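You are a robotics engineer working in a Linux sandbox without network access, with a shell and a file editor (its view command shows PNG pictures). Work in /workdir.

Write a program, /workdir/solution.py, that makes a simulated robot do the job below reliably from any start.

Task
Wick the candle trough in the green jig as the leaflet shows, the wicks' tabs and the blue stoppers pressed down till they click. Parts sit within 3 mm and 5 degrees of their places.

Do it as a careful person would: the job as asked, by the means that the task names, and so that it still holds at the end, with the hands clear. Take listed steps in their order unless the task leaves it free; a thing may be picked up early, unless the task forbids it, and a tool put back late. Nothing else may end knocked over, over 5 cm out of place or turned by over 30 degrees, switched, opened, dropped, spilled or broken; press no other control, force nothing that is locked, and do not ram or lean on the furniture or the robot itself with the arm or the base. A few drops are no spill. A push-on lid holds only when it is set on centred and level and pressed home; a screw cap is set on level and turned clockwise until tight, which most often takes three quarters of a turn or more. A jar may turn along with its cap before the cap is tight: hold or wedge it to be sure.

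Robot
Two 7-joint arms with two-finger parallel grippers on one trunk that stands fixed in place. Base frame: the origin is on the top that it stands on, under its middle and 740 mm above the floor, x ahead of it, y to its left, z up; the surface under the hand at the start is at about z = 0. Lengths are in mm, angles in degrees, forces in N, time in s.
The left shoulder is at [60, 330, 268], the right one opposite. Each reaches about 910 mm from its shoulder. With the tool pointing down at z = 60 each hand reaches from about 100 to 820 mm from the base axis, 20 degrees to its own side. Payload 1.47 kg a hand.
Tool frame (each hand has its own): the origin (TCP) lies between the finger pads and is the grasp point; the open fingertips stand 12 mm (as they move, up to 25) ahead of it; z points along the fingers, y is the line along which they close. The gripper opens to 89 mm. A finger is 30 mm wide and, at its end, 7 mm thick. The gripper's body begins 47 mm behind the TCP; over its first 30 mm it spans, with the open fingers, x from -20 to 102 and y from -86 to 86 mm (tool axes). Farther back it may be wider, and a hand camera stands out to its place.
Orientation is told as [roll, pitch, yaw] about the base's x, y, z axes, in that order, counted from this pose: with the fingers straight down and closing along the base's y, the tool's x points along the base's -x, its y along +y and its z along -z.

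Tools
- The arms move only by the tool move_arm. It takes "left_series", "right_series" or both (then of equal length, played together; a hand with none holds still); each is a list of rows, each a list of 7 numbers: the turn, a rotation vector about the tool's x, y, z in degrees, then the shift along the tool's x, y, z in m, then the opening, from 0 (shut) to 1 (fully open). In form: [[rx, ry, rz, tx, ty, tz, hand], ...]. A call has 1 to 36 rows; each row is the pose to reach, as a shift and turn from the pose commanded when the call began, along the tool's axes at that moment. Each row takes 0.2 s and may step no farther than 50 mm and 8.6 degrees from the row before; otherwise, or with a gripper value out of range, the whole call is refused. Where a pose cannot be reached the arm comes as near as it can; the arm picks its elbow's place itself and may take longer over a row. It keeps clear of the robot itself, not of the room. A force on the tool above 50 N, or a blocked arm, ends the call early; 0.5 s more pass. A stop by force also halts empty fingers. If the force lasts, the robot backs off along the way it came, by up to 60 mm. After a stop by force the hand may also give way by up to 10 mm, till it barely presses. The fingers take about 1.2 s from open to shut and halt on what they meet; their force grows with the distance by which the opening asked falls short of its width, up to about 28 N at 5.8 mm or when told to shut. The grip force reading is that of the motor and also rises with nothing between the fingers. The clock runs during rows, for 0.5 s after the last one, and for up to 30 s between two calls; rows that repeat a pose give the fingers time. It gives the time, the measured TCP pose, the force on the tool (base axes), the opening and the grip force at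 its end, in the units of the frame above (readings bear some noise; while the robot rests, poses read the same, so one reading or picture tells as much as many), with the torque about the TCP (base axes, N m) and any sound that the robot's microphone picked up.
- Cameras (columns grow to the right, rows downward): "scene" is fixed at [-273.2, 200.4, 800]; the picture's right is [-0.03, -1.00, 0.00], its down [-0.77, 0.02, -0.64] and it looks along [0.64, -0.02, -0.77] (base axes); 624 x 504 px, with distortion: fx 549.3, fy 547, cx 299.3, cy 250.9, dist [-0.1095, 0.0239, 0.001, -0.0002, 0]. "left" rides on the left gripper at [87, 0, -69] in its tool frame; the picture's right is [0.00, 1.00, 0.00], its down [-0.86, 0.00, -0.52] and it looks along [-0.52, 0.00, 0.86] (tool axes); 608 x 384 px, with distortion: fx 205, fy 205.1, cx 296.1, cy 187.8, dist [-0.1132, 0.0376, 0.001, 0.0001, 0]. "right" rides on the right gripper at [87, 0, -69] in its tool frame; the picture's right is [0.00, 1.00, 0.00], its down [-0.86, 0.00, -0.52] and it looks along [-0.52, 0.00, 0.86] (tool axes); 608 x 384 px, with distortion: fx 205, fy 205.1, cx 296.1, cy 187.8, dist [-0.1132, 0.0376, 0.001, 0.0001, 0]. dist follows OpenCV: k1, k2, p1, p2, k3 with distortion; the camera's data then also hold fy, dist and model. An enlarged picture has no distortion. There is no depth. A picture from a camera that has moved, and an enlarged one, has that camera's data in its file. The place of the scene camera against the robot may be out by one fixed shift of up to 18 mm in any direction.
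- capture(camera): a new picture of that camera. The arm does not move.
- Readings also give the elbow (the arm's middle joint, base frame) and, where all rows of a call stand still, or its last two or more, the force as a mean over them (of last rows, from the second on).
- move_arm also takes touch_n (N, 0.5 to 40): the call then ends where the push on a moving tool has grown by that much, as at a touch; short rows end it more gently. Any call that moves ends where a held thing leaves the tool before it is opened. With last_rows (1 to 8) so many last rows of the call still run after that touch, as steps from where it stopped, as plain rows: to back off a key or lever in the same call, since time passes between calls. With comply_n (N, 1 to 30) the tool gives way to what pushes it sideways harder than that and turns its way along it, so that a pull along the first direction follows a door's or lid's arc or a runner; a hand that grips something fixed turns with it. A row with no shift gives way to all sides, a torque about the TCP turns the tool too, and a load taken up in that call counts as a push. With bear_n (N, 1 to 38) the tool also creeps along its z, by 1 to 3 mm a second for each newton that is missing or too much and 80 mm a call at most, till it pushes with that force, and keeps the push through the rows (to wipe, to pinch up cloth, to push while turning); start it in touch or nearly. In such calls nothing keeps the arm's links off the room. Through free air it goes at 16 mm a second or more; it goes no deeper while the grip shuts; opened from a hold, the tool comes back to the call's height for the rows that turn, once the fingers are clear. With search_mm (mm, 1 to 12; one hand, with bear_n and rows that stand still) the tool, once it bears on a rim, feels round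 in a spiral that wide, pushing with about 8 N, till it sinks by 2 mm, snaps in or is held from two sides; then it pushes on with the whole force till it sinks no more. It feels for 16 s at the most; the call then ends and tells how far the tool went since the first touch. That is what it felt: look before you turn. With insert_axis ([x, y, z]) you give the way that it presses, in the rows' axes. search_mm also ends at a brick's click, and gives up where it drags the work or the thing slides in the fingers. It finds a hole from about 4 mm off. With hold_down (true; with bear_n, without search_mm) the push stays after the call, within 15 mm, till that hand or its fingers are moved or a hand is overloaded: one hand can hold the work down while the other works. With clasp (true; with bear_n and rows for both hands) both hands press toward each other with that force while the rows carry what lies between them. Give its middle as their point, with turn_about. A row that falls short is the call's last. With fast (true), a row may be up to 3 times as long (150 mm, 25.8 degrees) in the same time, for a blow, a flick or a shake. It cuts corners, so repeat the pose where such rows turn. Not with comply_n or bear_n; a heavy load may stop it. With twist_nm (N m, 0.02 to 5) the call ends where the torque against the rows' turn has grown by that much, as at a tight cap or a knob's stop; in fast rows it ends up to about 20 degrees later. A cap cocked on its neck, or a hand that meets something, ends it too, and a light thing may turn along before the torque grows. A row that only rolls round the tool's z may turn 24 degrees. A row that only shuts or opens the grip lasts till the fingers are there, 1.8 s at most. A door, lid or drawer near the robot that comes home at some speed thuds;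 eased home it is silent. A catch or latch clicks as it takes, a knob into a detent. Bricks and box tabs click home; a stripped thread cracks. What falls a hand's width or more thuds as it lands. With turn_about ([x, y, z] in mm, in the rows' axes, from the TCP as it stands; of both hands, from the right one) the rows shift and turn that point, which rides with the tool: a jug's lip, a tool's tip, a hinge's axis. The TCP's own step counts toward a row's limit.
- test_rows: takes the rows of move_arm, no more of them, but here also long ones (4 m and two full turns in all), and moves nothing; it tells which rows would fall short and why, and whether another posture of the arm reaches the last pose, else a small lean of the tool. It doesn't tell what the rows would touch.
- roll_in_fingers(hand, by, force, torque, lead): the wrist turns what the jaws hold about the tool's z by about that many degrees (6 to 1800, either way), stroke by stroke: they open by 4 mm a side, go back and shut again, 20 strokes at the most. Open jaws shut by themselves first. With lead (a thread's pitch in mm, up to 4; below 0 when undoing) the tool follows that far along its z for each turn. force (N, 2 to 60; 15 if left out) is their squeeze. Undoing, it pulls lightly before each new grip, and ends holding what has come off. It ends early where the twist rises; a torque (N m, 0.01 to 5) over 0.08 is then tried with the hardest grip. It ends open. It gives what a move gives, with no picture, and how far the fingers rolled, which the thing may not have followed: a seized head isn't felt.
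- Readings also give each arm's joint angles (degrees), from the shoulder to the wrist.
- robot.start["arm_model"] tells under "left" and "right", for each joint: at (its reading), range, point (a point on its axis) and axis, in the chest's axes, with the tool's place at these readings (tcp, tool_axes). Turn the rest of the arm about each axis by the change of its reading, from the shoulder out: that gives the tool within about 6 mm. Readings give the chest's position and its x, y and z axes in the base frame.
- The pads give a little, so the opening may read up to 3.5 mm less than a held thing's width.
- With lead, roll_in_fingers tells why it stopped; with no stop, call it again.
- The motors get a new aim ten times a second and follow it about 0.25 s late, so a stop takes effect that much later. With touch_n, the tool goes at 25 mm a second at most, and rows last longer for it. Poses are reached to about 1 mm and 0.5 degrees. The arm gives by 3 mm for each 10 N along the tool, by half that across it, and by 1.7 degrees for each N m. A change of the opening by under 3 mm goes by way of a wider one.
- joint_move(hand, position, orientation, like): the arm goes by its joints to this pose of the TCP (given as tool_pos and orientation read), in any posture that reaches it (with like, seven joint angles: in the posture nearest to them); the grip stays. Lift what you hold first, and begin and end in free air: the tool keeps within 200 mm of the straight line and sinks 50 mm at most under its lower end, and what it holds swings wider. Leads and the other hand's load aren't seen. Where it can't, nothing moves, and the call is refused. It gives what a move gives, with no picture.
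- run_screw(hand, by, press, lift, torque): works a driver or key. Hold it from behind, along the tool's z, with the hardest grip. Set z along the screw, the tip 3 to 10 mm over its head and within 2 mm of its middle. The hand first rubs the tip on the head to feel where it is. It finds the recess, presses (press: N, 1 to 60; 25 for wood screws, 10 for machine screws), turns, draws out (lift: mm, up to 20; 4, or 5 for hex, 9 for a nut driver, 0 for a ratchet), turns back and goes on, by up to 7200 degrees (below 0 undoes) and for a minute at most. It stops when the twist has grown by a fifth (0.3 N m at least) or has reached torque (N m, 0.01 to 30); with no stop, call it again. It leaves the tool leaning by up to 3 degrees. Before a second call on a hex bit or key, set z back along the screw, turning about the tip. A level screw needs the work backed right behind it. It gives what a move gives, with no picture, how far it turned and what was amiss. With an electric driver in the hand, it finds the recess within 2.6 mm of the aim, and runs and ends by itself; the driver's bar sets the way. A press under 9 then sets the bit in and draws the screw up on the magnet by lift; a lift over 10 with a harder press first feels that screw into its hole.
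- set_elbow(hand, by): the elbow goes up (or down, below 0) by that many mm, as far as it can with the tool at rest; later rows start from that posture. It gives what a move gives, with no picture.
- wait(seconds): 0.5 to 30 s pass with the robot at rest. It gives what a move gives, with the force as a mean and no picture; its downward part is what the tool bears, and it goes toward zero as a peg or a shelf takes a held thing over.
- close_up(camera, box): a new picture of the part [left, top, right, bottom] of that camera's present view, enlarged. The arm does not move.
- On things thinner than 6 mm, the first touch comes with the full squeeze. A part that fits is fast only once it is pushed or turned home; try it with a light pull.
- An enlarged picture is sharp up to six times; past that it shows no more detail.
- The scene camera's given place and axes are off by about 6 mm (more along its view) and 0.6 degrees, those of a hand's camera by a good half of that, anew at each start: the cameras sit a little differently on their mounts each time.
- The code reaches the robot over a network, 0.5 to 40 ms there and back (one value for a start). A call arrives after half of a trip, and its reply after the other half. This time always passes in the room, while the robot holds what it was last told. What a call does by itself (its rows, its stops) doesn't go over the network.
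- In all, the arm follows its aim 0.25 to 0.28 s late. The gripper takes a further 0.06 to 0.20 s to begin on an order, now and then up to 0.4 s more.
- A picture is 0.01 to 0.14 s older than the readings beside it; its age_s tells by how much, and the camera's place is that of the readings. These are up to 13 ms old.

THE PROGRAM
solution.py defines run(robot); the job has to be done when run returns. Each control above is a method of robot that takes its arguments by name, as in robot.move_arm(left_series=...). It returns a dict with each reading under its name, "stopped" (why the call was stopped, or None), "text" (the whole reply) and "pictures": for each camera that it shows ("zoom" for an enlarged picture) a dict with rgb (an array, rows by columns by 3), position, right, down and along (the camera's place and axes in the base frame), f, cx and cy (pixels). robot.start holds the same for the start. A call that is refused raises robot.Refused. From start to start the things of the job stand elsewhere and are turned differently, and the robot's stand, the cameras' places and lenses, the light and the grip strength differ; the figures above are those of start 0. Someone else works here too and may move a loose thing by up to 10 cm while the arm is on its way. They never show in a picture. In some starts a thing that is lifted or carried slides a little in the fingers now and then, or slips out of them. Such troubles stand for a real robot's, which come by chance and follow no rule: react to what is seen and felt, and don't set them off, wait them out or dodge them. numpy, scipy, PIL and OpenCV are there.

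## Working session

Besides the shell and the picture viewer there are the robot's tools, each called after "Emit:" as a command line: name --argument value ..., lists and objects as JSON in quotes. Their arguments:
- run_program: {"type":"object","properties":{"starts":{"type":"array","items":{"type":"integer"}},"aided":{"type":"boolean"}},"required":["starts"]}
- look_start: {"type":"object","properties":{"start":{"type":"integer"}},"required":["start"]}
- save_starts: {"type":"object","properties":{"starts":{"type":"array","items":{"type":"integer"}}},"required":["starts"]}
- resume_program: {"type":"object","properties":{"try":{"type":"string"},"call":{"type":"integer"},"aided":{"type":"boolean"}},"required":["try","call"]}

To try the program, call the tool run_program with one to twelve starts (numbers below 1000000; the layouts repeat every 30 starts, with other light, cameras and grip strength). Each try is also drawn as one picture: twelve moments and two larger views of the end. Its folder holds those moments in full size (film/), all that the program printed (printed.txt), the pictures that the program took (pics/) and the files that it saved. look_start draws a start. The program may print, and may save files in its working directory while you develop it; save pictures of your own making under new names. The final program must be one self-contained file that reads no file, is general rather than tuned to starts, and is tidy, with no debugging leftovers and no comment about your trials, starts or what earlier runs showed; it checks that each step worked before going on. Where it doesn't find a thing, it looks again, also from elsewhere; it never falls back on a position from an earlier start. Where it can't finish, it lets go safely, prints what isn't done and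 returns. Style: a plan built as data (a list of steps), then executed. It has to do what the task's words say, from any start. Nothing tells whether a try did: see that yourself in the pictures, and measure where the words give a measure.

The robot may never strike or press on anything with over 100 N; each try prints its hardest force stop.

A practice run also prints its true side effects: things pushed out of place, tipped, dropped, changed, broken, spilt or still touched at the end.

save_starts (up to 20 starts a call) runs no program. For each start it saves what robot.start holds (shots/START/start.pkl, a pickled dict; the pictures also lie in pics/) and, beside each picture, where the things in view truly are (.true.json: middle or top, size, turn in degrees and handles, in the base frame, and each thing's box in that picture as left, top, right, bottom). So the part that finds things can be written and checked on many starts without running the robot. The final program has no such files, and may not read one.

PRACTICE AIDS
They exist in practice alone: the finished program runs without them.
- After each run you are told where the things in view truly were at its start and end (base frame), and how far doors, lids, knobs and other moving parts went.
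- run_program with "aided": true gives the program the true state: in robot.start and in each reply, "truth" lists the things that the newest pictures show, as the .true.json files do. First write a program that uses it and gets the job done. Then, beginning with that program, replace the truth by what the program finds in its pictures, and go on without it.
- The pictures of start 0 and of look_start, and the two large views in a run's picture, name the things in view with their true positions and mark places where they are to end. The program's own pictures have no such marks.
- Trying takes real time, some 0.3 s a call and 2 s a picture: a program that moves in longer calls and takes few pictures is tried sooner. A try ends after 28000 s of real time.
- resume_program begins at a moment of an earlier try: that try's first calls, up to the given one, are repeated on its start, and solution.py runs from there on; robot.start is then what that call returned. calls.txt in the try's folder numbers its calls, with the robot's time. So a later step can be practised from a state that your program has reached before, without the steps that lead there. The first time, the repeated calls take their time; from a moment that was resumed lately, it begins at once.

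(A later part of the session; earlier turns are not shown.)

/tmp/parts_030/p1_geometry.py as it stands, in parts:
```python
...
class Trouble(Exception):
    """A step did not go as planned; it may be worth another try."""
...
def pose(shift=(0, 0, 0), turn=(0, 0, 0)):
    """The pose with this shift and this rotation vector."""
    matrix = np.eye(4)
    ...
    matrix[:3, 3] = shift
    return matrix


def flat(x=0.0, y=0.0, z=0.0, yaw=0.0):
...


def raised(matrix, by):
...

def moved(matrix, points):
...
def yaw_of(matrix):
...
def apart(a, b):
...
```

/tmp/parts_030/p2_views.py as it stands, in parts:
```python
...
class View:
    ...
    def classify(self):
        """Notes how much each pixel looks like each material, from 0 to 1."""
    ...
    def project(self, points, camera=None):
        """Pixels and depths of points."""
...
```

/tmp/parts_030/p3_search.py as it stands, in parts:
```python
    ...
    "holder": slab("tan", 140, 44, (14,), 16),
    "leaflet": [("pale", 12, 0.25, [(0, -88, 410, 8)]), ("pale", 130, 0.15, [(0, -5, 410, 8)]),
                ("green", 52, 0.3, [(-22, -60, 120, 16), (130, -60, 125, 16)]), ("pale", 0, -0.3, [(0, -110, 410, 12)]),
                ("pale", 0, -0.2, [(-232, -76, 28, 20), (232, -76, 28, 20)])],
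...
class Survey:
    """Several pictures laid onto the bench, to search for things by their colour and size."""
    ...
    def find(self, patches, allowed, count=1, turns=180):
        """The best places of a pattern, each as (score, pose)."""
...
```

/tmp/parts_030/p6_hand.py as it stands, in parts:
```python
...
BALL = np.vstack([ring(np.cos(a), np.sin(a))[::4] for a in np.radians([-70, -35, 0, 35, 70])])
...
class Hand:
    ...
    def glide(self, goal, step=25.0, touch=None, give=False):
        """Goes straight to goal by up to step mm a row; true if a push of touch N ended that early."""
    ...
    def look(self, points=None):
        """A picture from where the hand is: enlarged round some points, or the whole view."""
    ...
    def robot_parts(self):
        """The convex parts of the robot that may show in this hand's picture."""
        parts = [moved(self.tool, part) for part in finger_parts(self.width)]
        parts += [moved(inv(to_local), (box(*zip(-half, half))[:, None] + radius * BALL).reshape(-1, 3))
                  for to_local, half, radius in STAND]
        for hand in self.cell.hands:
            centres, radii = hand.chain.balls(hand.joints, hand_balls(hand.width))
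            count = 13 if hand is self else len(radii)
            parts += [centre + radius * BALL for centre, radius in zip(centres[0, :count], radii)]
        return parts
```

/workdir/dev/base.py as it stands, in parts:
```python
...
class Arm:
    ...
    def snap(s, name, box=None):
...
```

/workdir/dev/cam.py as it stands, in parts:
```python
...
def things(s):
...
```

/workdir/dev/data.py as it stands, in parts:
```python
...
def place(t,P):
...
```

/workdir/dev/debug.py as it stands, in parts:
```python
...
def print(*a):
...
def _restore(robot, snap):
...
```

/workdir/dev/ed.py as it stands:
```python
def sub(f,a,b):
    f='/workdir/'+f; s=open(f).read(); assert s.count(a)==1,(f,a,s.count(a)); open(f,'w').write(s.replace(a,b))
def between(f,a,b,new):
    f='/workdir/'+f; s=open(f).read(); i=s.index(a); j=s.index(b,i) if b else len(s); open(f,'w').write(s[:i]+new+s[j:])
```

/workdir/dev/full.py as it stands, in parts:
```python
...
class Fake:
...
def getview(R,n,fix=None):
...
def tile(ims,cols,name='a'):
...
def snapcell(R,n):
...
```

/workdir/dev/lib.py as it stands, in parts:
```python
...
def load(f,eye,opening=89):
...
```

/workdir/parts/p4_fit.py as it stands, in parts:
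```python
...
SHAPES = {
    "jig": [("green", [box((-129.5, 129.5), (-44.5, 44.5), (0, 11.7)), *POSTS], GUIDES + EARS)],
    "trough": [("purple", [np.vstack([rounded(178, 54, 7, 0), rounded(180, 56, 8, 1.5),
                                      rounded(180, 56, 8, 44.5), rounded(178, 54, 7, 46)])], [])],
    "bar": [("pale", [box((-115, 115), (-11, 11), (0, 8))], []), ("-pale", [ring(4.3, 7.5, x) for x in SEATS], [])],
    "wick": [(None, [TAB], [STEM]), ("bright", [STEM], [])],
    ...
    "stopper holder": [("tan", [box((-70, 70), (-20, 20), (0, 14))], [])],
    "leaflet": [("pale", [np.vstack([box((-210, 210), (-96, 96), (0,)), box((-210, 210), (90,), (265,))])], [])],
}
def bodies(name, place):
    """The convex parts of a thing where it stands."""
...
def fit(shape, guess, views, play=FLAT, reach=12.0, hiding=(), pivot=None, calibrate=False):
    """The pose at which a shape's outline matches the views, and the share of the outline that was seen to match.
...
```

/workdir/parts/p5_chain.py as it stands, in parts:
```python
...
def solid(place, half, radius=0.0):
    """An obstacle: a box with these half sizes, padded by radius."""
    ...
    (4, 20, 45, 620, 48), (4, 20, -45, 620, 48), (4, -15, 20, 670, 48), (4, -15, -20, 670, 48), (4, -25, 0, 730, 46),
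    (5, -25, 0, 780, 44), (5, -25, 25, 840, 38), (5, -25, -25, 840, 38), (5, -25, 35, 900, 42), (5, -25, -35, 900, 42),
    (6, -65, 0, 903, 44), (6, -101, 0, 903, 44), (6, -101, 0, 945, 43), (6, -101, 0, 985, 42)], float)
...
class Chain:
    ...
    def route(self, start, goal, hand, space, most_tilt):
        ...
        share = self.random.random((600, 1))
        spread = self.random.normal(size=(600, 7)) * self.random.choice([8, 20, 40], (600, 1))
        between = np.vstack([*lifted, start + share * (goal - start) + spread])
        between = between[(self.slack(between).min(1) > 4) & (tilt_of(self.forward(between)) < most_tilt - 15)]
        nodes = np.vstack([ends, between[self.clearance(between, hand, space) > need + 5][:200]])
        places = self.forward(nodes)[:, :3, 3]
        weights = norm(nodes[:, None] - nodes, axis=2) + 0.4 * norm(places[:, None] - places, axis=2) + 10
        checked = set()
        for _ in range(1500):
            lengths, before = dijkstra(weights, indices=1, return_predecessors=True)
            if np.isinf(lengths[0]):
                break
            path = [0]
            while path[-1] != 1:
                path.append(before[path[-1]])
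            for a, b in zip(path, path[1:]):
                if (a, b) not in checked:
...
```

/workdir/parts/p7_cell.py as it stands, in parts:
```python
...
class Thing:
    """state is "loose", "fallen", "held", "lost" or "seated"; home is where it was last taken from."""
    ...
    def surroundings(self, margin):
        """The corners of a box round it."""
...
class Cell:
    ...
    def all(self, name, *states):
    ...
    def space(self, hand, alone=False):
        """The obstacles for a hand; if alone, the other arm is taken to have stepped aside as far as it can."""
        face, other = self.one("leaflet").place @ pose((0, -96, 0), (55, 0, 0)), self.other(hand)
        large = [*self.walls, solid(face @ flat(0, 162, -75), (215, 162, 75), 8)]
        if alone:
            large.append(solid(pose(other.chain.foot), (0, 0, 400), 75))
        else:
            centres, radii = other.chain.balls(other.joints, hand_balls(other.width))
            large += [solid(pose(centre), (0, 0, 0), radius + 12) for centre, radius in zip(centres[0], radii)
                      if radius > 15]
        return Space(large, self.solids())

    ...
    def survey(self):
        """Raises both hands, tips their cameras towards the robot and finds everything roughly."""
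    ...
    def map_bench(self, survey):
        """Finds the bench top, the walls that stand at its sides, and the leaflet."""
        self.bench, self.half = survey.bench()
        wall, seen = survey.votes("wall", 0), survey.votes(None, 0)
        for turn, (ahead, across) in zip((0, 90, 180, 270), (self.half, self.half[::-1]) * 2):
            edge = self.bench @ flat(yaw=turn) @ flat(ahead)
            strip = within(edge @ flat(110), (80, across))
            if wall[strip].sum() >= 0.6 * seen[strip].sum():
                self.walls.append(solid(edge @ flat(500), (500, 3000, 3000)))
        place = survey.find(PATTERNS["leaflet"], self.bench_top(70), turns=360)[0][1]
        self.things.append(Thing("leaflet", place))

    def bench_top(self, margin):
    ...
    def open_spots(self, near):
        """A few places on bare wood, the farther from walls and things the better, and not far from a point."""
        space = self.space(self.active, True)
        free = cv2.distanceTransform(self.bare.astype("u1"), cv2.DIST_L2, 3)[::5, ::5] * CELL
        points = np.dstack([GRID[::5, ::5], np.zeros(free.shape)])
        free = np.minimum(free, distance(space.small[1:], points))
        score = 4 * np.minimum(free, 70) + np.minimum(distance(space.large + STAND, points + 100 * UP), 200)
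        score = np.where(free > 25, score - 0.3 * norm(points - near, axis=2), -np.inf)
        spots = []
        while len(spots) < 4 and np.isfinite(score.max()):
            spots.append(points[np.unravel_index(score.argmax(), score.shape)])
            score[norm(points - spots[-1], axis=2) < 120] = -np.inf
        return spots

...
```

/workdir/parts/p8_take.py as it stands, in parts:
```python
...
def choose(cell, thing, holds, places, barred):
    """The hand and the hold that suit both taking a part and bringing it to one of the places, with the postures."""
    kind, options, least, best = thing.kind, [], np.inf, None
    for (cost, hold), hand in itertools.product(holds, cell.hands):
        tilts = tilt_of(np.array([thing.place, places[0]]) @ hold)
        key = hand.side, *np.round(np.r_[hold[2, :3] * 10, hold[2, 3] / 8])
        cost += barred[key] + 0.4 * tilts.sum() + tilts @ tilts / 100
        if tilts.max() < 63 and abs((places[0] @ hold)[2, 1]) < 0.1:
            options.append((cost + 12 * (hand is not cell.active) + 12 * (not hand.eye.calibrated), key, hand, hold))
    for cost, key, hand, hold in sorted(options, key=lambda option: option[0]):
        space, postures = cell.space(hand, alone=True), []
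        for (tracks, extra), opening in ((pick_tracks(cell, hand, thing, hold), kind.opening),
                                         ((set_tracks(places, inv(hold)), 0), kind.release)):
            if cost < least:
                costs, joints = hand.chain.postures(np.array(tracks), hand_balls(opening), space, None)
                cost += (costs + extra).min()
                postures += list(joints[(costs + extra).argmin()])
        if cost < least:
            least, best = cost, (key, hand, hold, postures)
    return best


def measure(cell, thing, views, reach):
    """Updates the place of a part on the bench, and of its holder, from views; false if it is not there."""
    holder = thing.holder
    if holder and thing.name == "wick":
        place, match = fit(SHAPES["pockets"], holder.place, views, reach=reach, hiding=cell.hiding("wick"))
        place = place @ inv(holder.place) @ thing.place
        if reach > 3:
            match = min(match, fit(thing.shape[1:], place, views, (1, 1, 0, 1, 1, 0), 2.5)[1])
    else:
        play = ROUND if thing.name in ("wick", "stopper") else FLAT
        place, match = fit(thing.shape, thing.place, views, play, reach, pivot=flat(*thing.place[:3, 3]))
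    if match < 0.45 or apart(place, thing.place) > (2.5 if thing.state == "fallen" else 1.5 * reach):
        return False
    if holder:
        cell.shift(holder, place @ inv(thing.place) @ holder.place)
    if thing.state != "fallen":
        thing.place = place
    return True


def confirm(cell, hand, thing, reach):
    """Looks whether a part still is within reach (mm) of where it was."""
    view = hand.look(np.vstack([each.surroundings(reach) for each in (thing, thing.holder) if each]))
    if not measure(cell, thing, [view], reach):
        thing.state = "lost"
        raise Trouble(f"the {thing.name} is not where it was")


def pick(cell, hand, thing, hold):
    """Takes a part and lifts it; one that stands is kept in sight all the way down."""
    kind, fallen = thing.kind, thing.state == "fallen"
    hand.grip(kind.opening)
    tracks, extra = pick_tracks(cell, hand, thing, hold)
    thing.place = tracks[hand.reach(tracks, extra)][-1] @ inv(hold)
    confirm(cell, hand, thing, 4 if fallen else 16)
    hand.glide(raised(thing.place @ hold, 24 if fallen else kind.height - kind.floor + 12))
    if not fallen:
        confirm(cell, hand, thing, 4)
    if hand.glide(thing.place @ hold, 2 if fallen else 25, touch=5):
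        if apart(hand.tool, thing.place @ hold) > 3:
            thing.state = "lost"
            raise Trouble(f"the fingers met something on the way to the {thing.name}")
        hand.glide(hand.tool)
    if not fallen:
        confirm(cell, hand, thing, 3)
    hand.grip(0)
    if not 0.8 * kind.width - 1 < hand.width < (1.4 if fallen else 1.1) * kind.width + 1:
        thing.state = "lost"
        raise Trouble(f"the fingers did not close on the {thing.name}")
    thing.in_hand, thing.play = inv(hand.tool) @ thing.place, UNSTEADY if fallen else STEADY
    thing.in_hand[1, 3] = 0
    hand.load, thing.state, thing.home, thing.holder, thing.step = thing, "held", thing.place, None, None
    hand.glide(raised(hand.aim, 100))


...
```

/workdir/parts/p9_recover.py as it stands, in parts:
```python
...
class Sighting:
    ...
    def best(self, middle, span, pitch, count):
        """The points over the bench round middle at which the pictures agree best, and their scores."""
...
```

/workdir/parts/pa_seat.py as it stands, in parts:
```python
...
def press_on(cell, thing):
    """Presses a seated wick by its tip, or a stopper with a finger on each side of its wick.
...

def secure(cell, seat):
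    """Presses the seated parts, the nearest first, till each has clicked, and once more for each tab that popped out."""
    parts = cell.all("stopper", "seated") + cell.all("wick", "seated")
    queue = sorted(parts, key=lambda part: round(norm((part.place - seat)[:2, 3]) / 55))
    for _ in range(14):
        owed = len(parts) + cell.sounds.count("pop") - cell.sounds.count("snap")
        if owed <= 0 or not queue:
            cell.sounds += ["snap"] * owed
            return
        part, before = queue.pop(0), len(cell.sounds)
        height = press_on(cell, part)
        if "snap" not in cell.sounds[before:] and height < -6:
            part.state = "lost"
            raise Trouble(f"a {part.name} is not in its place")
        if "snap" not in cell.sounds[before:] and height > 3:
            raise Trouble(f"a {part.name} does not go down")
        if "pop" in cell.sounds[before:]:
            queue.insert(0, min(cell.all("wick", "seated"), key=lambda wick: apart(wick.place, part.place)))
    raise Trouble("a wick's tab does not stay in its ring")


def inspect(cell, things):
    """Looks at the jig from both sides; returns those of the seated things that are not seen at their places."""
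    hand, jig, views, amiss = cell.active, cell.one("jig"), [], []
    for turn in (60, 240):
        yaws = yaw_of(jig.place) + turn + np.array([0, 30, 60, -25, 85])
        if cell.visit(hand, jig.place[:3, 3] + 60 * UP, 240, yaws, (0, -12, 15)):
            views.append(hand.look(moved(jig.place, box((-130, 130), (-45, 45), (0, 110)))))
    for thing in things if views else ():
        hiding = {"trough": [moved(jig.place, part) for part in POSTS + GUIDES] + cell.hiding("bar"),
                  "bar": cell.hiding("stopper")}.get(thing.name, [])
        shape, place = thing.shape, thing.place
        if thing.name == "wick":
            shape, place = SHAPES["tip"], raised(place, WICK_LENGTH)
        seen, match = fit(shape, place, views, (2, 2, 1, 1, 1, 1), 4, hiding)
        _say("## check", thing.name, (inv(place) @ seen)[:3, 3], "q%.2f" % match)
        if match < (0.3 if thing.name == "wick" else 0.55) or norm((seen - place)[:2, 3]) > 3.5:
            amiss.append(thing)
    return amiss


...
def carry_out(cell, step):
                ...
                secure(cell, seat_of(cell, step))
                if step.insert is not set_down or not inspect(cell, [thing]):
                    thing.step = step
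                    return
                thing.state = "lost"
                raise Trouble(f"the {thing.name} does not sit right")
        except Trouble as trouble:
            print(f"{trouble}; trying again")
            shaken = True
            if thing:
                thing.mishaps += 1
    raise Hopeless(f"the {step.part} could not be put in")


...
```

View /workdir/v/a.png

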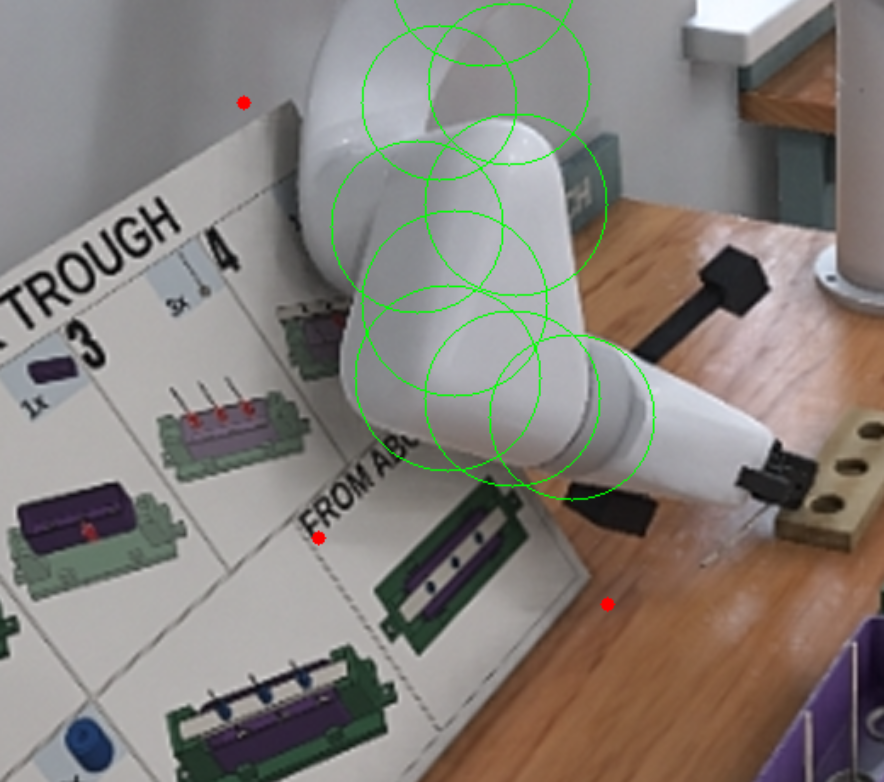

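```bash
cd /workdir && cat > /tmp/s8.py <<'EOF'
exec(open('/workdir/dev/full.py').read())
ims=[]
for s in (0,3,14,9):
    R='runs/031_start%d'%s; snap=pickle.load(open(R+'/s010.pkl','rb')); T=[t for t in snap['start']['truth'] if t['name']=='leaflet'][0]; print(T)
    P=flat(*T['centre'][:2],0,T['yaw']); best=[]
    for n in range(3,13):
        v=getview(R,n); pts=np.vstack(bodies('leaflet',P)); px,d=v.project(pts); top=pts[:,2]>100
        best.append((((px[top]>0)&(px[top]<v.size)).all(1).sum()*(d[top].min()>50),-n))
    v=getview(R,-max(best)[1]); im=np.ascontiguousarray(np.clip(v.rgb,0,255).astype('u1')[:,:,::-1])
    for a,b in [((-210,-96,0),(210,-96,0)),((-210,90,265),(210,90,265)),((-210,-96,0),(-210,90,265)),((210,-96,0),(210,90,265))]:
        px,d=v.project(moved(P,np.linspace(a,b,40)))
        for p in px[d>20]: cv2.circle(im,tuple(p.astype(int).tolist()),1,(0,0,255),-1)
    ims.append(im)
tile(ims,2)
EOF
python /tmp/s8.py
```

```text
{'name': 'leaflet', 'centre': [429.0, -7.0, 133.0], 'size': [420.0, 193.0, 265.0], 'yaw': -138.0, 'tilt': 0, 'foot_top_z': [0.0, 265.0]}
{'name': 'leaflet', 'centre': [459.0, -23.0, 133.0], 'size': [420.0, 193.0, 265.0], 'yaw': -122.0, 'tilt': 0, 'foot_top_z': [0.0, 265.0]}
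{'name': 'leaflet', 'centre': [427.0, -1.0, 133.0], 'size': [420.0, 193.0, 265.0], 'yaw': -131.0, 'tilt': 0, 'foot_top_z': [0.0, 265.0]}
{'name': 'leaflet', 'centre': [524.0, -28.0, 133.0], 'size': [420.0, 193.0, 265.0], 'yaw': -140.0, 'tilt': 0, 'foot_top_z': [0.0, 265.0]}
```

View /workdir/v/a.png

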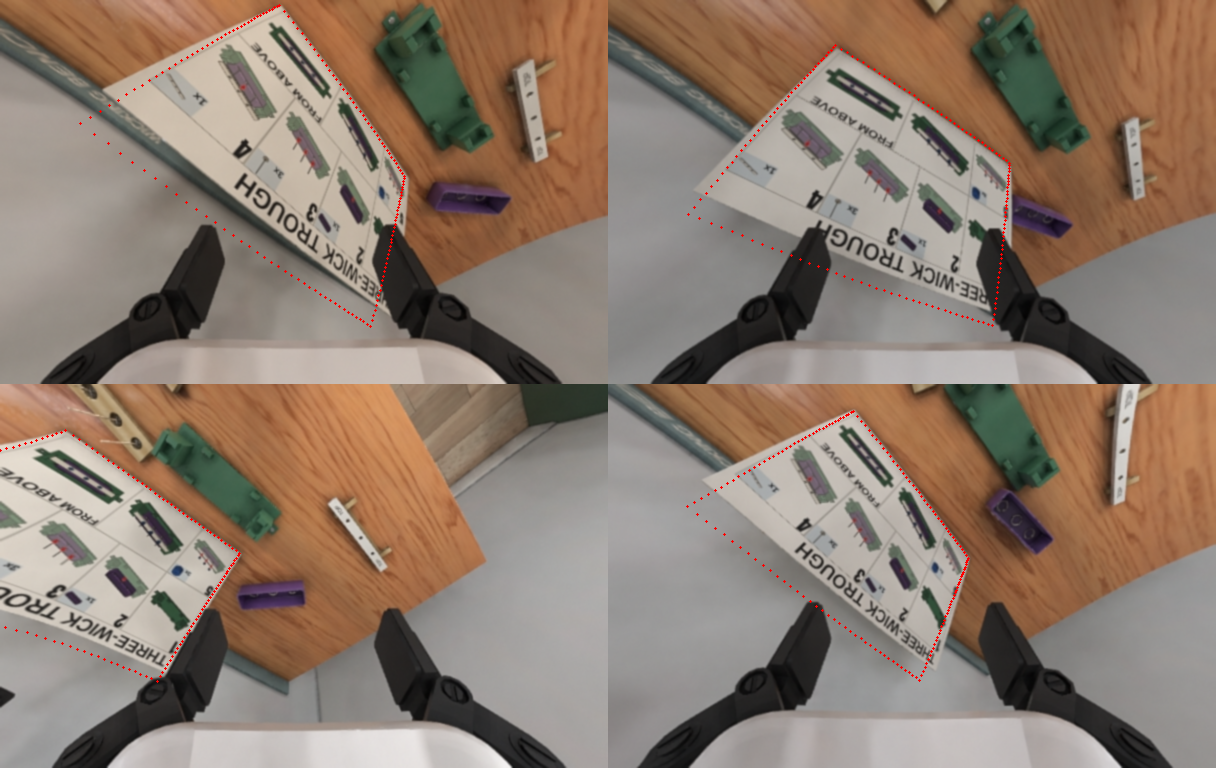

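```bash
cd /workdir && sed -i 's/(-210,90,265)/(-210,44,264)/g; s/(210,90,265)/(210,44,264)/g' /tmp/s8.py && python /tmp/s8.py > /dev/null; cat dev/t_rob.py
```

```text
exec(open('/workdir/dev/full.py').read())
import re
from multiprocessing import Pool
cases=[]
for R in sorted(glob.glob('/workdir/runs/02[89]_*')):
    last=None
    fs=[(int(f[-7:-4]),pickle.load(open(f,'rb'))) for f in sorted(glob.glob(R+'/f*.pkl'))]
    seen=set()
    for i,(n,d) in enumerate(fs):
        if d['reach']==16 and len(d['views'])==1 and d['name'] in('trough','bar','wick holder','stopper holder') and d['name'] not in seen:
            seen.add(d['name']); ref=d['place']
            if d['name']=='stopper holder': ref=fs[i+1][1]['place']; d['name']='stopper'
            if d['name']=='wick holder': d['name']='pockets'; D=getfit(R,n); ref=fit(SHAPES['pockets'],ref,D['V'],FLAT,4,D['hiding'])[0]
            if R.endswith('029_start12') and d['name']=='trough': ref=flat(539,353,0,48)
            cases.append((R,n,d['name'],ref))
def one(c):
    R,n,name,ref=c; d=getfit(R,n); rng=np.random.default_rng(n); out=[]
    for k in range(10):
        g=d['guess'] if k==0 and name!='stopper' else ref@flat(*rng.uniform(-10,10,2),0,rng.uniform(-4,4))
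        P,q=fit(SHAPES[name],g,d['V'],FLAT,16,d['hiding'] if name!='stopper' else ()); out.append((apart(P,ref),q))
    return out
t0=time.time()
with Pool(2) as p: res=p.map(one,cases)
bad=0
for c,o in zip(cases,res):
    b=sum(e>3 for e,q in o); bad+=b
    if b or min(q for e,q in o)<0.75: print(c[0][-12:],c[1],c[2],' '.join('%.1f/%.2f'%x for x in o))
print(len(cases)*10,'bad',bad,'t',time.time()-t0)
```

View /workdir/v/a.png

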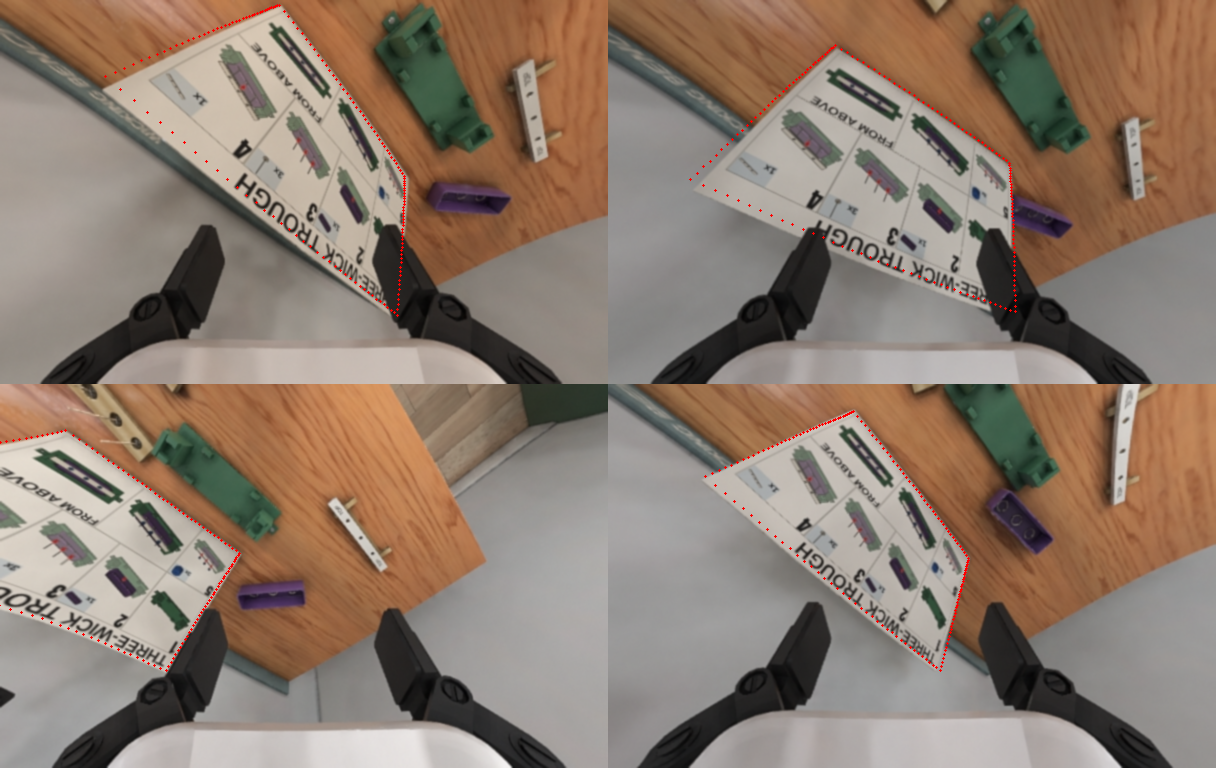

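```bash
cd /workdir && cat > /tmp/e7.py <<'EOF'
exec(open('/workdir/dev/ed.py').read())
sub('parts/p4_fit.py','box((-210, 210), (90,), (265,))','box((-210, 210), (52,), (265,))')
sub('parts/p7_cell.py','pose((0, -96, 0), (55, 0, 0))','pose((0, -96, 0), (61, 0, 0))')
sub('parts/p7_cell.py','solid(face @ flat(0, 162, -75), (215, 162, 75), 8)','solid(face @ flat(0, 152, -85), (215, 152, 85), 10)')
sub('parts/p5_chain.py','(5, -25, 25, 840, 38), (5, -25, -25, 840, 38), (5, -25, 35, 900, 42), (5, -25, -35, 900, 42)','(5, -25, 35, 840, 40), (5, -25, -35, 840, 40), (5, -25, 40, 900, 42), (5, -25, -40, 900, 42)')
EOF
python /tmp/e7.py; cat > /tmp/s9.py <<'EOF'
exec(open('/workdir/dev/full.py').read())
new=[("pale", 12, 0.25, [(0, -88, 410, 8)]), ("pale", 130, 0.15, [(0, -24, 410, 8)]),
                ("green", 52, 0.3, [(-22, -68, 120, 16), (130, -68, 125, 16)]), ("pale", 0, -0.3, [(0, -110, 410, 12)]),
                ("pale", 0, -0.2, [(-232, -76, 28, 20), (232, -76, 28, 20)])]
Rs=sorted(glob.glob('runs/031_*'))+['runs/030_start%d'%s for s in (1,13,16,18,15,4)]
for R in Rs[int(sys.argv[1])::2]:
    snap=pickle.load(open(R+'/s010.pkl','rb')); cell=_restore(Fake(snap['start']),snap); T=[t for t in snap['start']['truth'] if t['name']=='leaflet'][0]
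    V=[getview(R,n) for n in (3,4,5,6)]
    for v,h in zip(V,cell.hands*2): v.eye.cast=h.eye.cast; v.classify()
    S=Survey(V); out=[]
    def err(P): return '%s %4.1f'%(moved(inv(P),T['centre'])[:2].round(),(T['yaw']-yaw_of(P)+180)%360-180)
    for pat in (PATTERNS['leaflet'],new):
        sc,P=S.find(pat,cell.bench_top(70),turns=360)[0]; out.append('%.2f %s'%(sc,err(P)))
    Q,q=fit(SHAPES['leaflet'],P,V,(10,10,0,0,0,3),14); out.append('q%.2f %s'%(q,err(Q)))
    print(R[-7:],' | '.join(out),flush=True)
EOF
(python /tmp/s9.py 0 & python /tmp/s9.py 1; wait)
```

```text
start11 0.77 [8. 4.] -1.0 | 0.81 [2. 4.] -1.0 | q0.56 [2. 4.] -0.7
_start0 0.80 [-1. -0.]  2.0 | 0.83 [-1. -0.] -2.0 | q0.64 [ 1. -1.] -0.3
start14 0.80 [-1.  3.]  1.0 | 0.83 [-1.  3.]  1.0 | q0.81 [0. 0.]  0.2
start12 0.75 [2. 7.] -0.0 | 0.78 [2. 7.] -0.0 | q0.53 [-0.  7.] -0.2
start19 0.83 [ 0. -0.] -1.0 | 0.85 [ 0. -0.] -1.0 | q0.74 [-2. -1.] -0.5
start17 0.77 [ 3. -0.]  2.0 | 0.78 [ 3. -0.]  2.0 | q0.69 [ 2. -0.] -0.4
_start3 0.82 [-0. -1.] -2.0 | 0.84 [-4. -4.]  2.0 | q0.59 [-1. -3.]  0.3
_start2 0.84 [-2.  1.] -1.0 | 0.86 [-2.  1.] -1.0 | q0.66 [-1. -2.] -0.7
_start7 0.77 [ 3. -2.] -1.0 | 0.79 [-3. -1.] -1.0 | q0.42 [-2.  1.] -0.1
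_start6 0.82 [-13.   1.]  2.0 | 0.85 [-4.  1.] -2.0 | q0.47 [-4.  2.] -1.2
_start9 0.86 [-6.  5.]  0.0 | 0.87 [-6.  5.]  0.0 | q0.59 [-3.  2.] -0.1
_start8 0.79 [ 7. -3.] -2.0 | 0.80 [ 4. -0.] -2.0 | q0.44 [-2. -3.] -0.5
start13 0.81 [-2.  4.]  4.0 | 0.83 [-2.  4.]  4.0 | q0.85 [-1.  1.]  0.1
_start1 0.81 [3. 3.]  0.0 | 0.84 [3. 3.]  0.0 | q0.55 [0. 2.]  0.4
start18 0.80 [ 3. -3.] -1.0 | 0.81 [ 3. -3.] -1.0 | q0.63 [ 1. -2.]  0.1
start16 0.79 [12. -2.] -2.0 | 0.80 [ 6. -3.] -2.0 | q0.55 [ 1. -1.] -0.9
_start4 0.84 [ 3. -2.]  1.0 | 0.86 [ 3. -2.]  1.0 | q0.63 [-2. -4.] -0.4
start15 0.80 [ 6. -1.] -1.0 | 0.82 [-2.  2.] -1.0 | q0.60 [ 2. -2.]  0.3
```

```bash
cd /workdir && cat > /tmp/e8.py <<'EOF'
exec(open('/workdir/dev/ed.py').read())
sub('parts/p3_search.py','[(0, -5, 410, 8)]','[(0, -24, 410, 8)]')
sub('parts/p3_search.py','[(-22, -60, 120, 16), (130, -60, 125, 16)]','[(-22, -68, 120, 16), (130, -68, 125, 16)]')
sub('parts/p7_cell.py','''        self.things.append(Thing("leaflet", place))''','''        self.things.append(Thing("leaflet", fit(SHAPES["leaflet"], place, survey.views, (10, 10, 0, 0, 0, 3), 14)[0]))''')
EOF
python /tmp/e8.py; for s in 17 8 12 2 11; do echo "== $s"; grep -E "fit[0-9]|##" runs/031_start$s/log.txt | grep -B2 -A2 "is not where it was" | grep -v look_round | sed 's/np.float64//g; s/ \+/ /g' | cut -c1-120; done
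```

```text
== 17
 52 fit002 trough q0.93 [-1.71 -3.45 0. ] y-79.7 l0.0 d [-1.71 -3.45 0. ] 
 55 fit003 trough q0.04 [-3.55 -0.71 0. ] y-78.5 l0.0 d [-3.55 -0.71 0. ] 
 55 ## the trough is not where it was; trying again
 73 fit004 trough q0.66 [313.5 268.82 0.53] y99.5 l0.5 d [ 1.5 0.82 -5.47] 
--
 243 ## STEP wick fallen ('left', (-7.0), (0.0), (-7.0), (5.0)) lean 0
 251 fit031 wick q0.35 [3.17 3.08 0. ] y115.1 l89.9 d [3.17 3.08 0. ] 
 251 ## the wick is not where it was; trying again
 274 fit032 wick holder q0.61 [ 238.89 -175.93 -0. ] y124.9 l0.0 d [0.09 0.81 0. ] 
--
 524 ## STEP stopper loose ('left', (-3.0), (0.0), (-10.0), (4.0)) lean 0
 542 fit053 stopper q0.00 [0. 0. 0.] y-72.0 l0.0 d [0. 0. 0.] 
 542 ## the stopper is not where it was; trying again
 561 fit054 stopper holder q0.84 [ 49.74 -153.2 0. ] y105.9 l0.0 d [ 1.74 -1.2 0. ] 
== 8
 178 fit021 pockets q0.97 [161.84 -44.98 0. ] y15.2 l0.0 d [-0.1 -0.45 -0. ] 
 178 fit022 wick q0.45 [205.59 -33.77 6. ] y165.2 l0.3 d [ 0.32 -0.59 0. ] 
 178 ## the wick is not where it was; trying again
 197 fit023 wick holder q0.87 [161.88 -44.76 0. ] y15.0 l0.0 d [ 1.88 -0.76 0. ] 
--
 261 fit035 wick q0.46 [-0.21 0.13 0. ] y180.0 l0.0 d [-0.21 0.13 0. ] 
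 265 fit036 wick q0.38 [ 0.45 -0.12 0. ] y180.0 l0.0 d [ 0.45 -0.12 0. ] 
 265 ## the wick is not where it was; trying again
 285 fit037 wick holder q0.78 [162.17 -44.89 0. ] y15.3 l0.0 d [ 0.35 -0.35 0. ] 
== 12
 185 fit019 pockets q1.00 [ 211.72 -107.56 0. ] y15.9 l0.0 d [-0.37 -0.16 0. ] 
 186 fit020 wick q0.44 [255.32 -95.13 6. ] y165.9 l0.9 d [ 0.33 0.07 -0. ] 
 186 ## the wick is not where it was; trying again
 205 fit021 wick holder q0.81 [ 211.38 -107.5 0. ] y15.8 l0.0 d [-0.62 -3.5 0. ] 
--
 270 fit033 wick q0.49 [ 0.29 -0.08 0. ] y180.0 l0.0 d [ 0.29 -0.08 0. ] 
 273 fit034 wick q0.30 [ 0.11 -0.45 0. ] y180.0 l0.0 d [ 0.11 -0.45 0. ] 
 273 ## the wick is not where it was; trying again
 293 fit035 wick holder q0.72 [ 211.27 -107.26 0. ] y16.0 l0.0 d [-0.18 -0.14 -0. ] 
--
 785 ## STEP stopper fallen ('right', (-3.0), (0.0), (-10.0), (3.0)) lean 0
 793 fit081 stopper q0.08 [-1.74 -6.54 0. ] y-161.4 l16.4 d [-1.74 -6.54 0. ] 
 793 ## the stopper is not where it was; trying again
 922 fit082 stopper holder q0.81 [ 24.86 151.32 0. ] y13.9 l0.0 d [ 0.71 -0.81 0. ] 
== 2
 594 ## STEP stopper fallen ('left', (-9.0), (-0.0), (5.0), (1.0)) lean 90
 622 fit070 stopper q0.00 [0. 0. 0.] y116.6 l88.1 d [0. 0. 0.] 
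 622 ## the stopper is not where it was; trying again
 641 fit071 stopper holder q0.67 [119.75 192.04 0. ] y71.4 l0.0 d [ 0.25 -0.52 -0. ] 
== 11
 269 fit027 pockets q0.95 [206.34 -80.12 -0. ] y48.4 l0.0 d [-0.28 0.24 0. ] 
 270 fit028 wick q0.40 [236.35 -46.85 6. ] y138.4 l0.4 d [ 0.13 -0.37 0. ] 
 270 ## the wick is not where it was; trying again
 288 fit029 wick holder q0.79 [206.47 -80.65 0. ] y48.4 l0.0 d [-1.53 -0.65 0. ] 
```

```bash
cd /workdir && python - <<'EOF'
exec(open('/workdir/dev/full.py').read())
L=[(17,3),(17,31),(17,53),(8,22),(8,36),(12,34),(12,81),(2,70),(11,28)]
tile([cv2.resize(cv2.imread('runs/031_start%d/f%03d_0.jpg'%x),(520,340)) for x in L],3)
EOF
```

```text
(no output)
```

View /workdir/v/a.png

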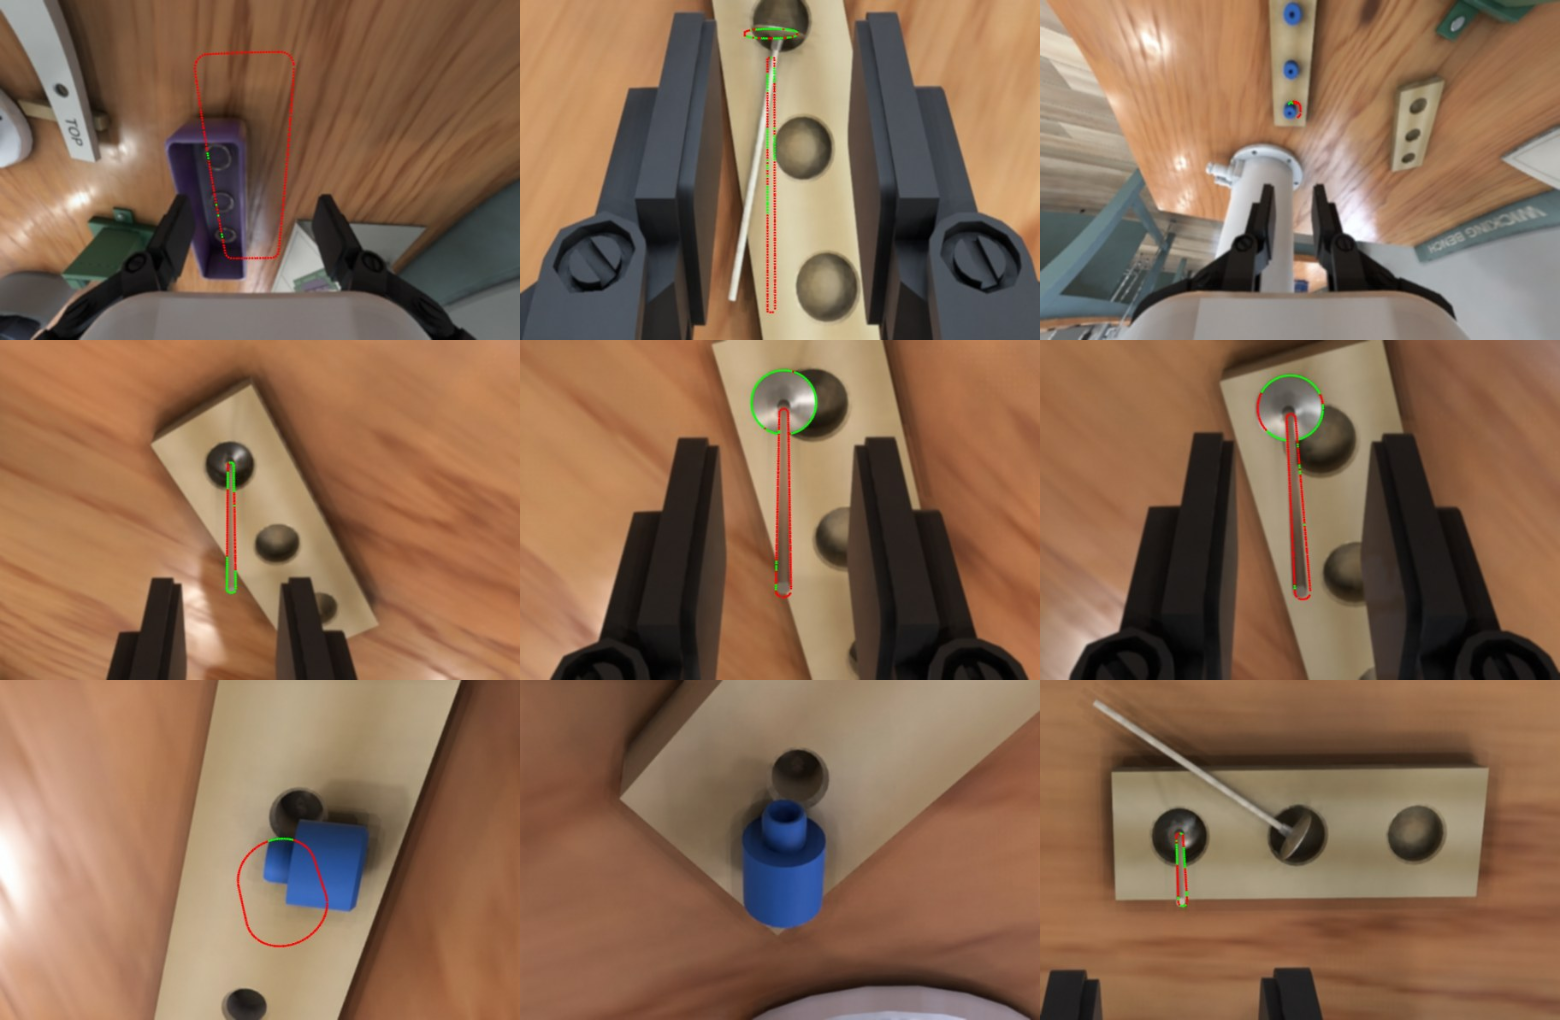

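```bash
cd /workdir && cat > /tmp/e9.py <<'EOF'
exec(open('/workdir/dev/ed.py').read())
sub('parts/p6_hand.py','''        parts += [moved(inv(to_local), (box(*zip(-half, half))[:, None] + radius * BALL).reshape(-1, 3))
                  for to_local, half, radius in STAND]
''','''        for to_local, half, radius in STAND:
            points = moved(inv(to_local), (box(*zip(-half, half))[:, None] + radius * BALL).reshape(-1, 3))
            parts.append(np.maximum(points, (-FAR, -FAR, 0)))
''')
P='parts/p8_take.py'
sub(P,'''        if reach > 3:
            match = min(match, fit(thing.shape[1:], place, views, (1, 1, 0, 1, 1, 0), 2.5)[1])
''','''        if len(views) > 1:  # from a single side, a wick may not stand out against its holder
            match = min(match, fit(thing.shape[1:], place, views, (1, 1, 0, 1, 1, 0), 2.5)[1])
''')
sub(P,'''    if match < 0.45 or apart(place, thing.place) > (2.5 if thing.state == "fallen" else 1.5 * reach):
        return False
''','''    enough = 0.25 if thing.name == "wick" and thing.state == "loose" and not holder else 0.45
    if match < enough or apart(place, thing.place) > (2.5 if thing.state == "fallen" else 1.5 * reach):
        return False
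''')
sub(P,'''    view = hand.look(np.vstack([each.surroundings(reach) for each in (thing, thing.holder) if each]))
''','''    shown = [thing, thing.holder] if thing.holder and thing.name == "wick" else [thing]
    view = hand.look(np.vstack([each.surroundings(reach + 4) for each in shown]))
''')
P='parts/pa_seat.py'
between(P,'def secure','def inspect','''def secure(cell, seat):
    """Presses the seated parts till each has clicked, and once more for each tab that popped out meanwhile."""
    def away(part):
        return norm((part.place - seat)[:2, 3])

    wicks, stoppers = (sorted(cell.all(name, "seated"), key=away) for name in ("wick", "stopper"))
    queue = stoppers[:1] + wicks + stoppers[1:]
    for _ in range(16):
        owed = len(wicks + stoppers) + cell.sounds.count("pop") - cell.sounds.count("snap")
        if owed <= 0 or not queue:
            cell.sounds += ["snap"] * owed
            return
        part, before = queue.pop(0), len(cell.sounds)
        height = press_on(cell, part)
        heard = cell.sounds[before:]
        if "snap" not in heard and height < -6:
            part.state = "lost"
            raise Trouble(f"a {part.name} is not in its place")
        if "snap" not in heard and height > 3:
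            raise Trouble(f"a {part.name} does not go down")
        if "pop" in heard:
            again = [wick for wick in wicks if wick is not part or heard[-1] == "pop"]
            queue = again + [each for each in queue if each not in again]
    raise Trouble("a wick's tab does not stay in its ring")


''')
EOF
python /tmp/e9.py; awk '$1>=560' runs/031_start12/log.txt | grep -E "##" | grep -v check | sed 's/np.float64//g; s/ \+/ /g' | cut -c1-130; for s in 17 9; do grep -B7 "did not close" runs/031_start$s/log.txt | grep -vE " joint " | sed 's/np.float64//g; s/ \+/ /g' | cut -c1-150; done; grep -h "stray wick" runs/031_start{17,9}/log.txt
```

```text
 676 ## look_round h434 [ 18.52 155.8 0. ] 110 4
 697 ## look_round h451 [ 17.76 154.87 10. ] 26.0 4
 722 ## stray stopper True fallen [ 17.77 155.57 24.41] lean 16 truth [18.0, 155.0, 24.0]
 723 ## STEP stopper loose ('right', (-3.0), (0.0), (-10.0), (4.0)) lean 0
 785 ## STEP stopper fallen ('right', (-3.0), (0.0), (-10.0), (3.0)) lean 0
 793 ## the stopper is not where it was; trying again
 922 ## look_round h511 [ 17.41 156.64 0. ] 110 4
 933 ## look_round h524 [ 21.86 143.89 10. ] 26.0 4
 945 ## stray stopper True fallen [ 21.43 145.01 21.61] lean 89 truth [21.0, 145.0, 21.0]
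 947 ## STEP stopper fallen ('left', (-9.0), (0.0), (-5.0), (1.0)) lean 0
 972 ## slid? stopper [-0.54 -0.63 0.04] q0.88
1001 ## The trough is wicked.
1001 ## real time 1001
 299 226 move_ l t307 [249.9, -165.7, 150.8] [ 0 -12 -115] F [1.1, -0.4, -0.8] w 23.8 n1 
 303 fit035 wick q0.96 [0.6 0.33 0. ] y-75.5 l90.3 d [0.6 0.33 0. ] 
 304 232 move_ l t314 [248.9, -154.1, 66.6] [ 0 45 105] F [-0.4, -0.1, 0.1] w 23.8 n8 
 306 233 move_ l t317 [248.9, -154.3, 42.9] [ 0 45 105] F [-0.4, 0.2, 0.5] w 23.8 n13 touch 5 
 307 234 move_ l t319 [249.2, -154.4, 44.1] [ 0 45 105] F [-0.2, -0.8, 1.9] w 0.0 n1 STOP stopped in row 1 (left hand): the held t 
 307 ## the fingers did not close on the wick; trying again
--
 358 265 move_ l t367 [251.1, -166.4, 151.6] [ 0 -12 -125] F [-0.9, -0.1, 0.8] w 24.0 n1 
 363 fit039 wick q0.94 [0.22 0.16 0. ] y-76.3 l90.3 d [0.22 0.16 0. ] 
 364 271 move_ l t375 [244.7, -131.9, 66.1] [ 0 30 104] F [0.2, -0.5, 0.1] w 24.0 n8 
 366 272 move_ l t378 [245.0, -132.4, 42.9] [ 0 30 104] F [0.8, 1.1, 0.5] w 24.0 n13 touch 5 
 367 273 move_ l t379 [244.4, -132.1, 42.5] [ 0 30 104] F [-0.5, -0.1, 2.1] w 0.1 n1 
 367 ## the fingers did not close on the wick; trying again
 397 fit034 wick q0.97 [-0.11 1.3 0. ] y120.2 l85.6 d [-0.11 1.3 0. ] 
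 398 274 move_ l t394 [186.4, -22.1, 60.4] [ 0 -30 -60] F [-1.0, 0.3, 0.0] w 23.8 n8 
 399 275 move_ l t397 [187.0, -22.7, 37.1] [ 0 -30 -60] F [-0.1, -0.6, 0.5] w 23.8 n13 touch 5 
 400 276 move_ l t398 [187.2, -22.7, 36.1] [ 0 -30 -60] F [-0.6, 0.5, 0.9] w 0.0 n1 
 400 ## the fingers did not close on the wick; trying again
 171 ## stray wick True fallen [ 243.61 -169.24   16.93] lean 90 truth [244.0, -169.0, 16.0]
 292 ## stray wick True fallen [ 251.77 -165.2    16.46] lean 90 truth [252.0, -165.0, 15.0]
 347 ## stray wick True fallen [ 252.93 -165.88   16.05] lean 90 truth [253.0, -166.0, 15.0]
 405 ## stray wick True fallen [ 287.27 -140.31    6.33] lean 95 truth [287.0, -140.0, 5.0]
 172 ## stray wick True fallen [149.72  58.88  11.67] lean 101 truth [150.0, 59.0, 10.0]
 317 ## stray wick True fallen [ 135.88 -100.63    6.85] lean 95 truth [136.0, -101.0, 5.0]
 387 ## stray wick True fallen [197.58 -41.05  14.34] lean 86 truth [198.0, -41.0, 13.0]
 434 ## stray wick True fallen [239.93 -88.49   6.61] lean 95 truth [240.0, -88.0, 5.0]
```

```bash
cd /workdir && cat > /tmp/e10.py <<'EOF'
exec(open('/workdir/dev/ed.py').read())
P='parts/p8_take.py'
sub(P,'''    if hand.glide(thing.place @ hold, 2 if fallen else 25, touch=5):
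        if apart(hand.tool, thing.place @ hold) > 3:
''','''    if hand.glide(raised(thing.place @ hold, -1.8 * fallen), 2 if fallen else 25, touch=4):
        if apart(hand.tool, thing.place @ hold) > 3:
''')
sub(P,'cost += barred[key] + 0.4','cost += barred[key] + barred[hand] + 0.4')
sub('parts/pa_seat.py','''            shaken = True
''','''            barred[cell.active] += 10
            shaken = True
''')
sub('parts/p5_chain.py','range(1500)','range(900)')
P='parts/p7_cell.py'
sub(P,'''        """A few places on bare wood, the farther from walls and things the better, and not far from a point."""''',
'''        """A few places on bare wood: well away from walls and things, ahead of the robot and not far from a point."""''')
sub(P,'''        score = np.where(free > 25, score - 0.3 * norm(points - near, axis=2), -np.inf)
''','''        score += np.minimum(points[..., 0], 220) - 0.3 * norm(points - near, axis=2)
        score[free < 25] = -np.inf
''')
EOF
python /tmp/e10.py; cat > /tmp/s10.py <<'EOF'
exec(open('/workdir/dev/full.py').read())
ims=[]
for s in (7,17,1,13,0,16):
    R='runs/031_start%d'%s if s in (7,17,0) else 'runs/030_start%d'%s
    cell,snap=snapcell(R,10); near=cell.all('wick')[0].place[:3,3]; S=cell.open_spots(near); print(s,near[:2].round(),[p[:2].tolist() for p in S])
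    im=np.dstack([cell.bare*120+cell.bench_top(0)*40]*3).astype('u1'); im=np.ascontiguousarray(im)
    to=lambda p:(int((p[1]+1000)/4),int((p[0]+600)/4))
    for t in cell.things:
        for b in t.bodies(): cv2.polylines(im,[cv2.convexHull(np.array([to(p) for p in b]))],True,(0,255,0))
    for p in ((0,0),(60,330),(60,-330)): cv2.circle(im,to(p),14,(255,100,0),1)
    for p in S: cv2.circle(im,to(p),5,(0,0,255),-1)
    ims.append(im[::-1,::-1][40:400,50:450])
tile(ims,3)
EOF
python /tmp/s10.py
```

```text
7 [  27. -154.] [[240.0, -340.0], [300.0, 460.0], [420.0, 400.0], [340.0, 240.0]]
17 [ 265. -209.] [[320.0, -300.0], [320.0, -440.0], [300.0, -80.0], [320.0, 40.0]]
1 [ 577. -354.] [[480.0, -380.0], [520.0, -500.0], [400.0, -480.0], [740.0, -340.0]]
13 [ 568. -403.] [[380.0, -500.0], [580.0, -640.0], [380.0, -620.0], [740.0, -360.0]]
0 [134. -79.] [[280.0, 480.0], [240.0, 280.0], [360.0, 580.0], [720.0, 340.0]]
16 [  68. -146.] [[220.0, -240.0], [260.0, -360.0], [300.0, 500.0], [260.0, 300.0]]
```

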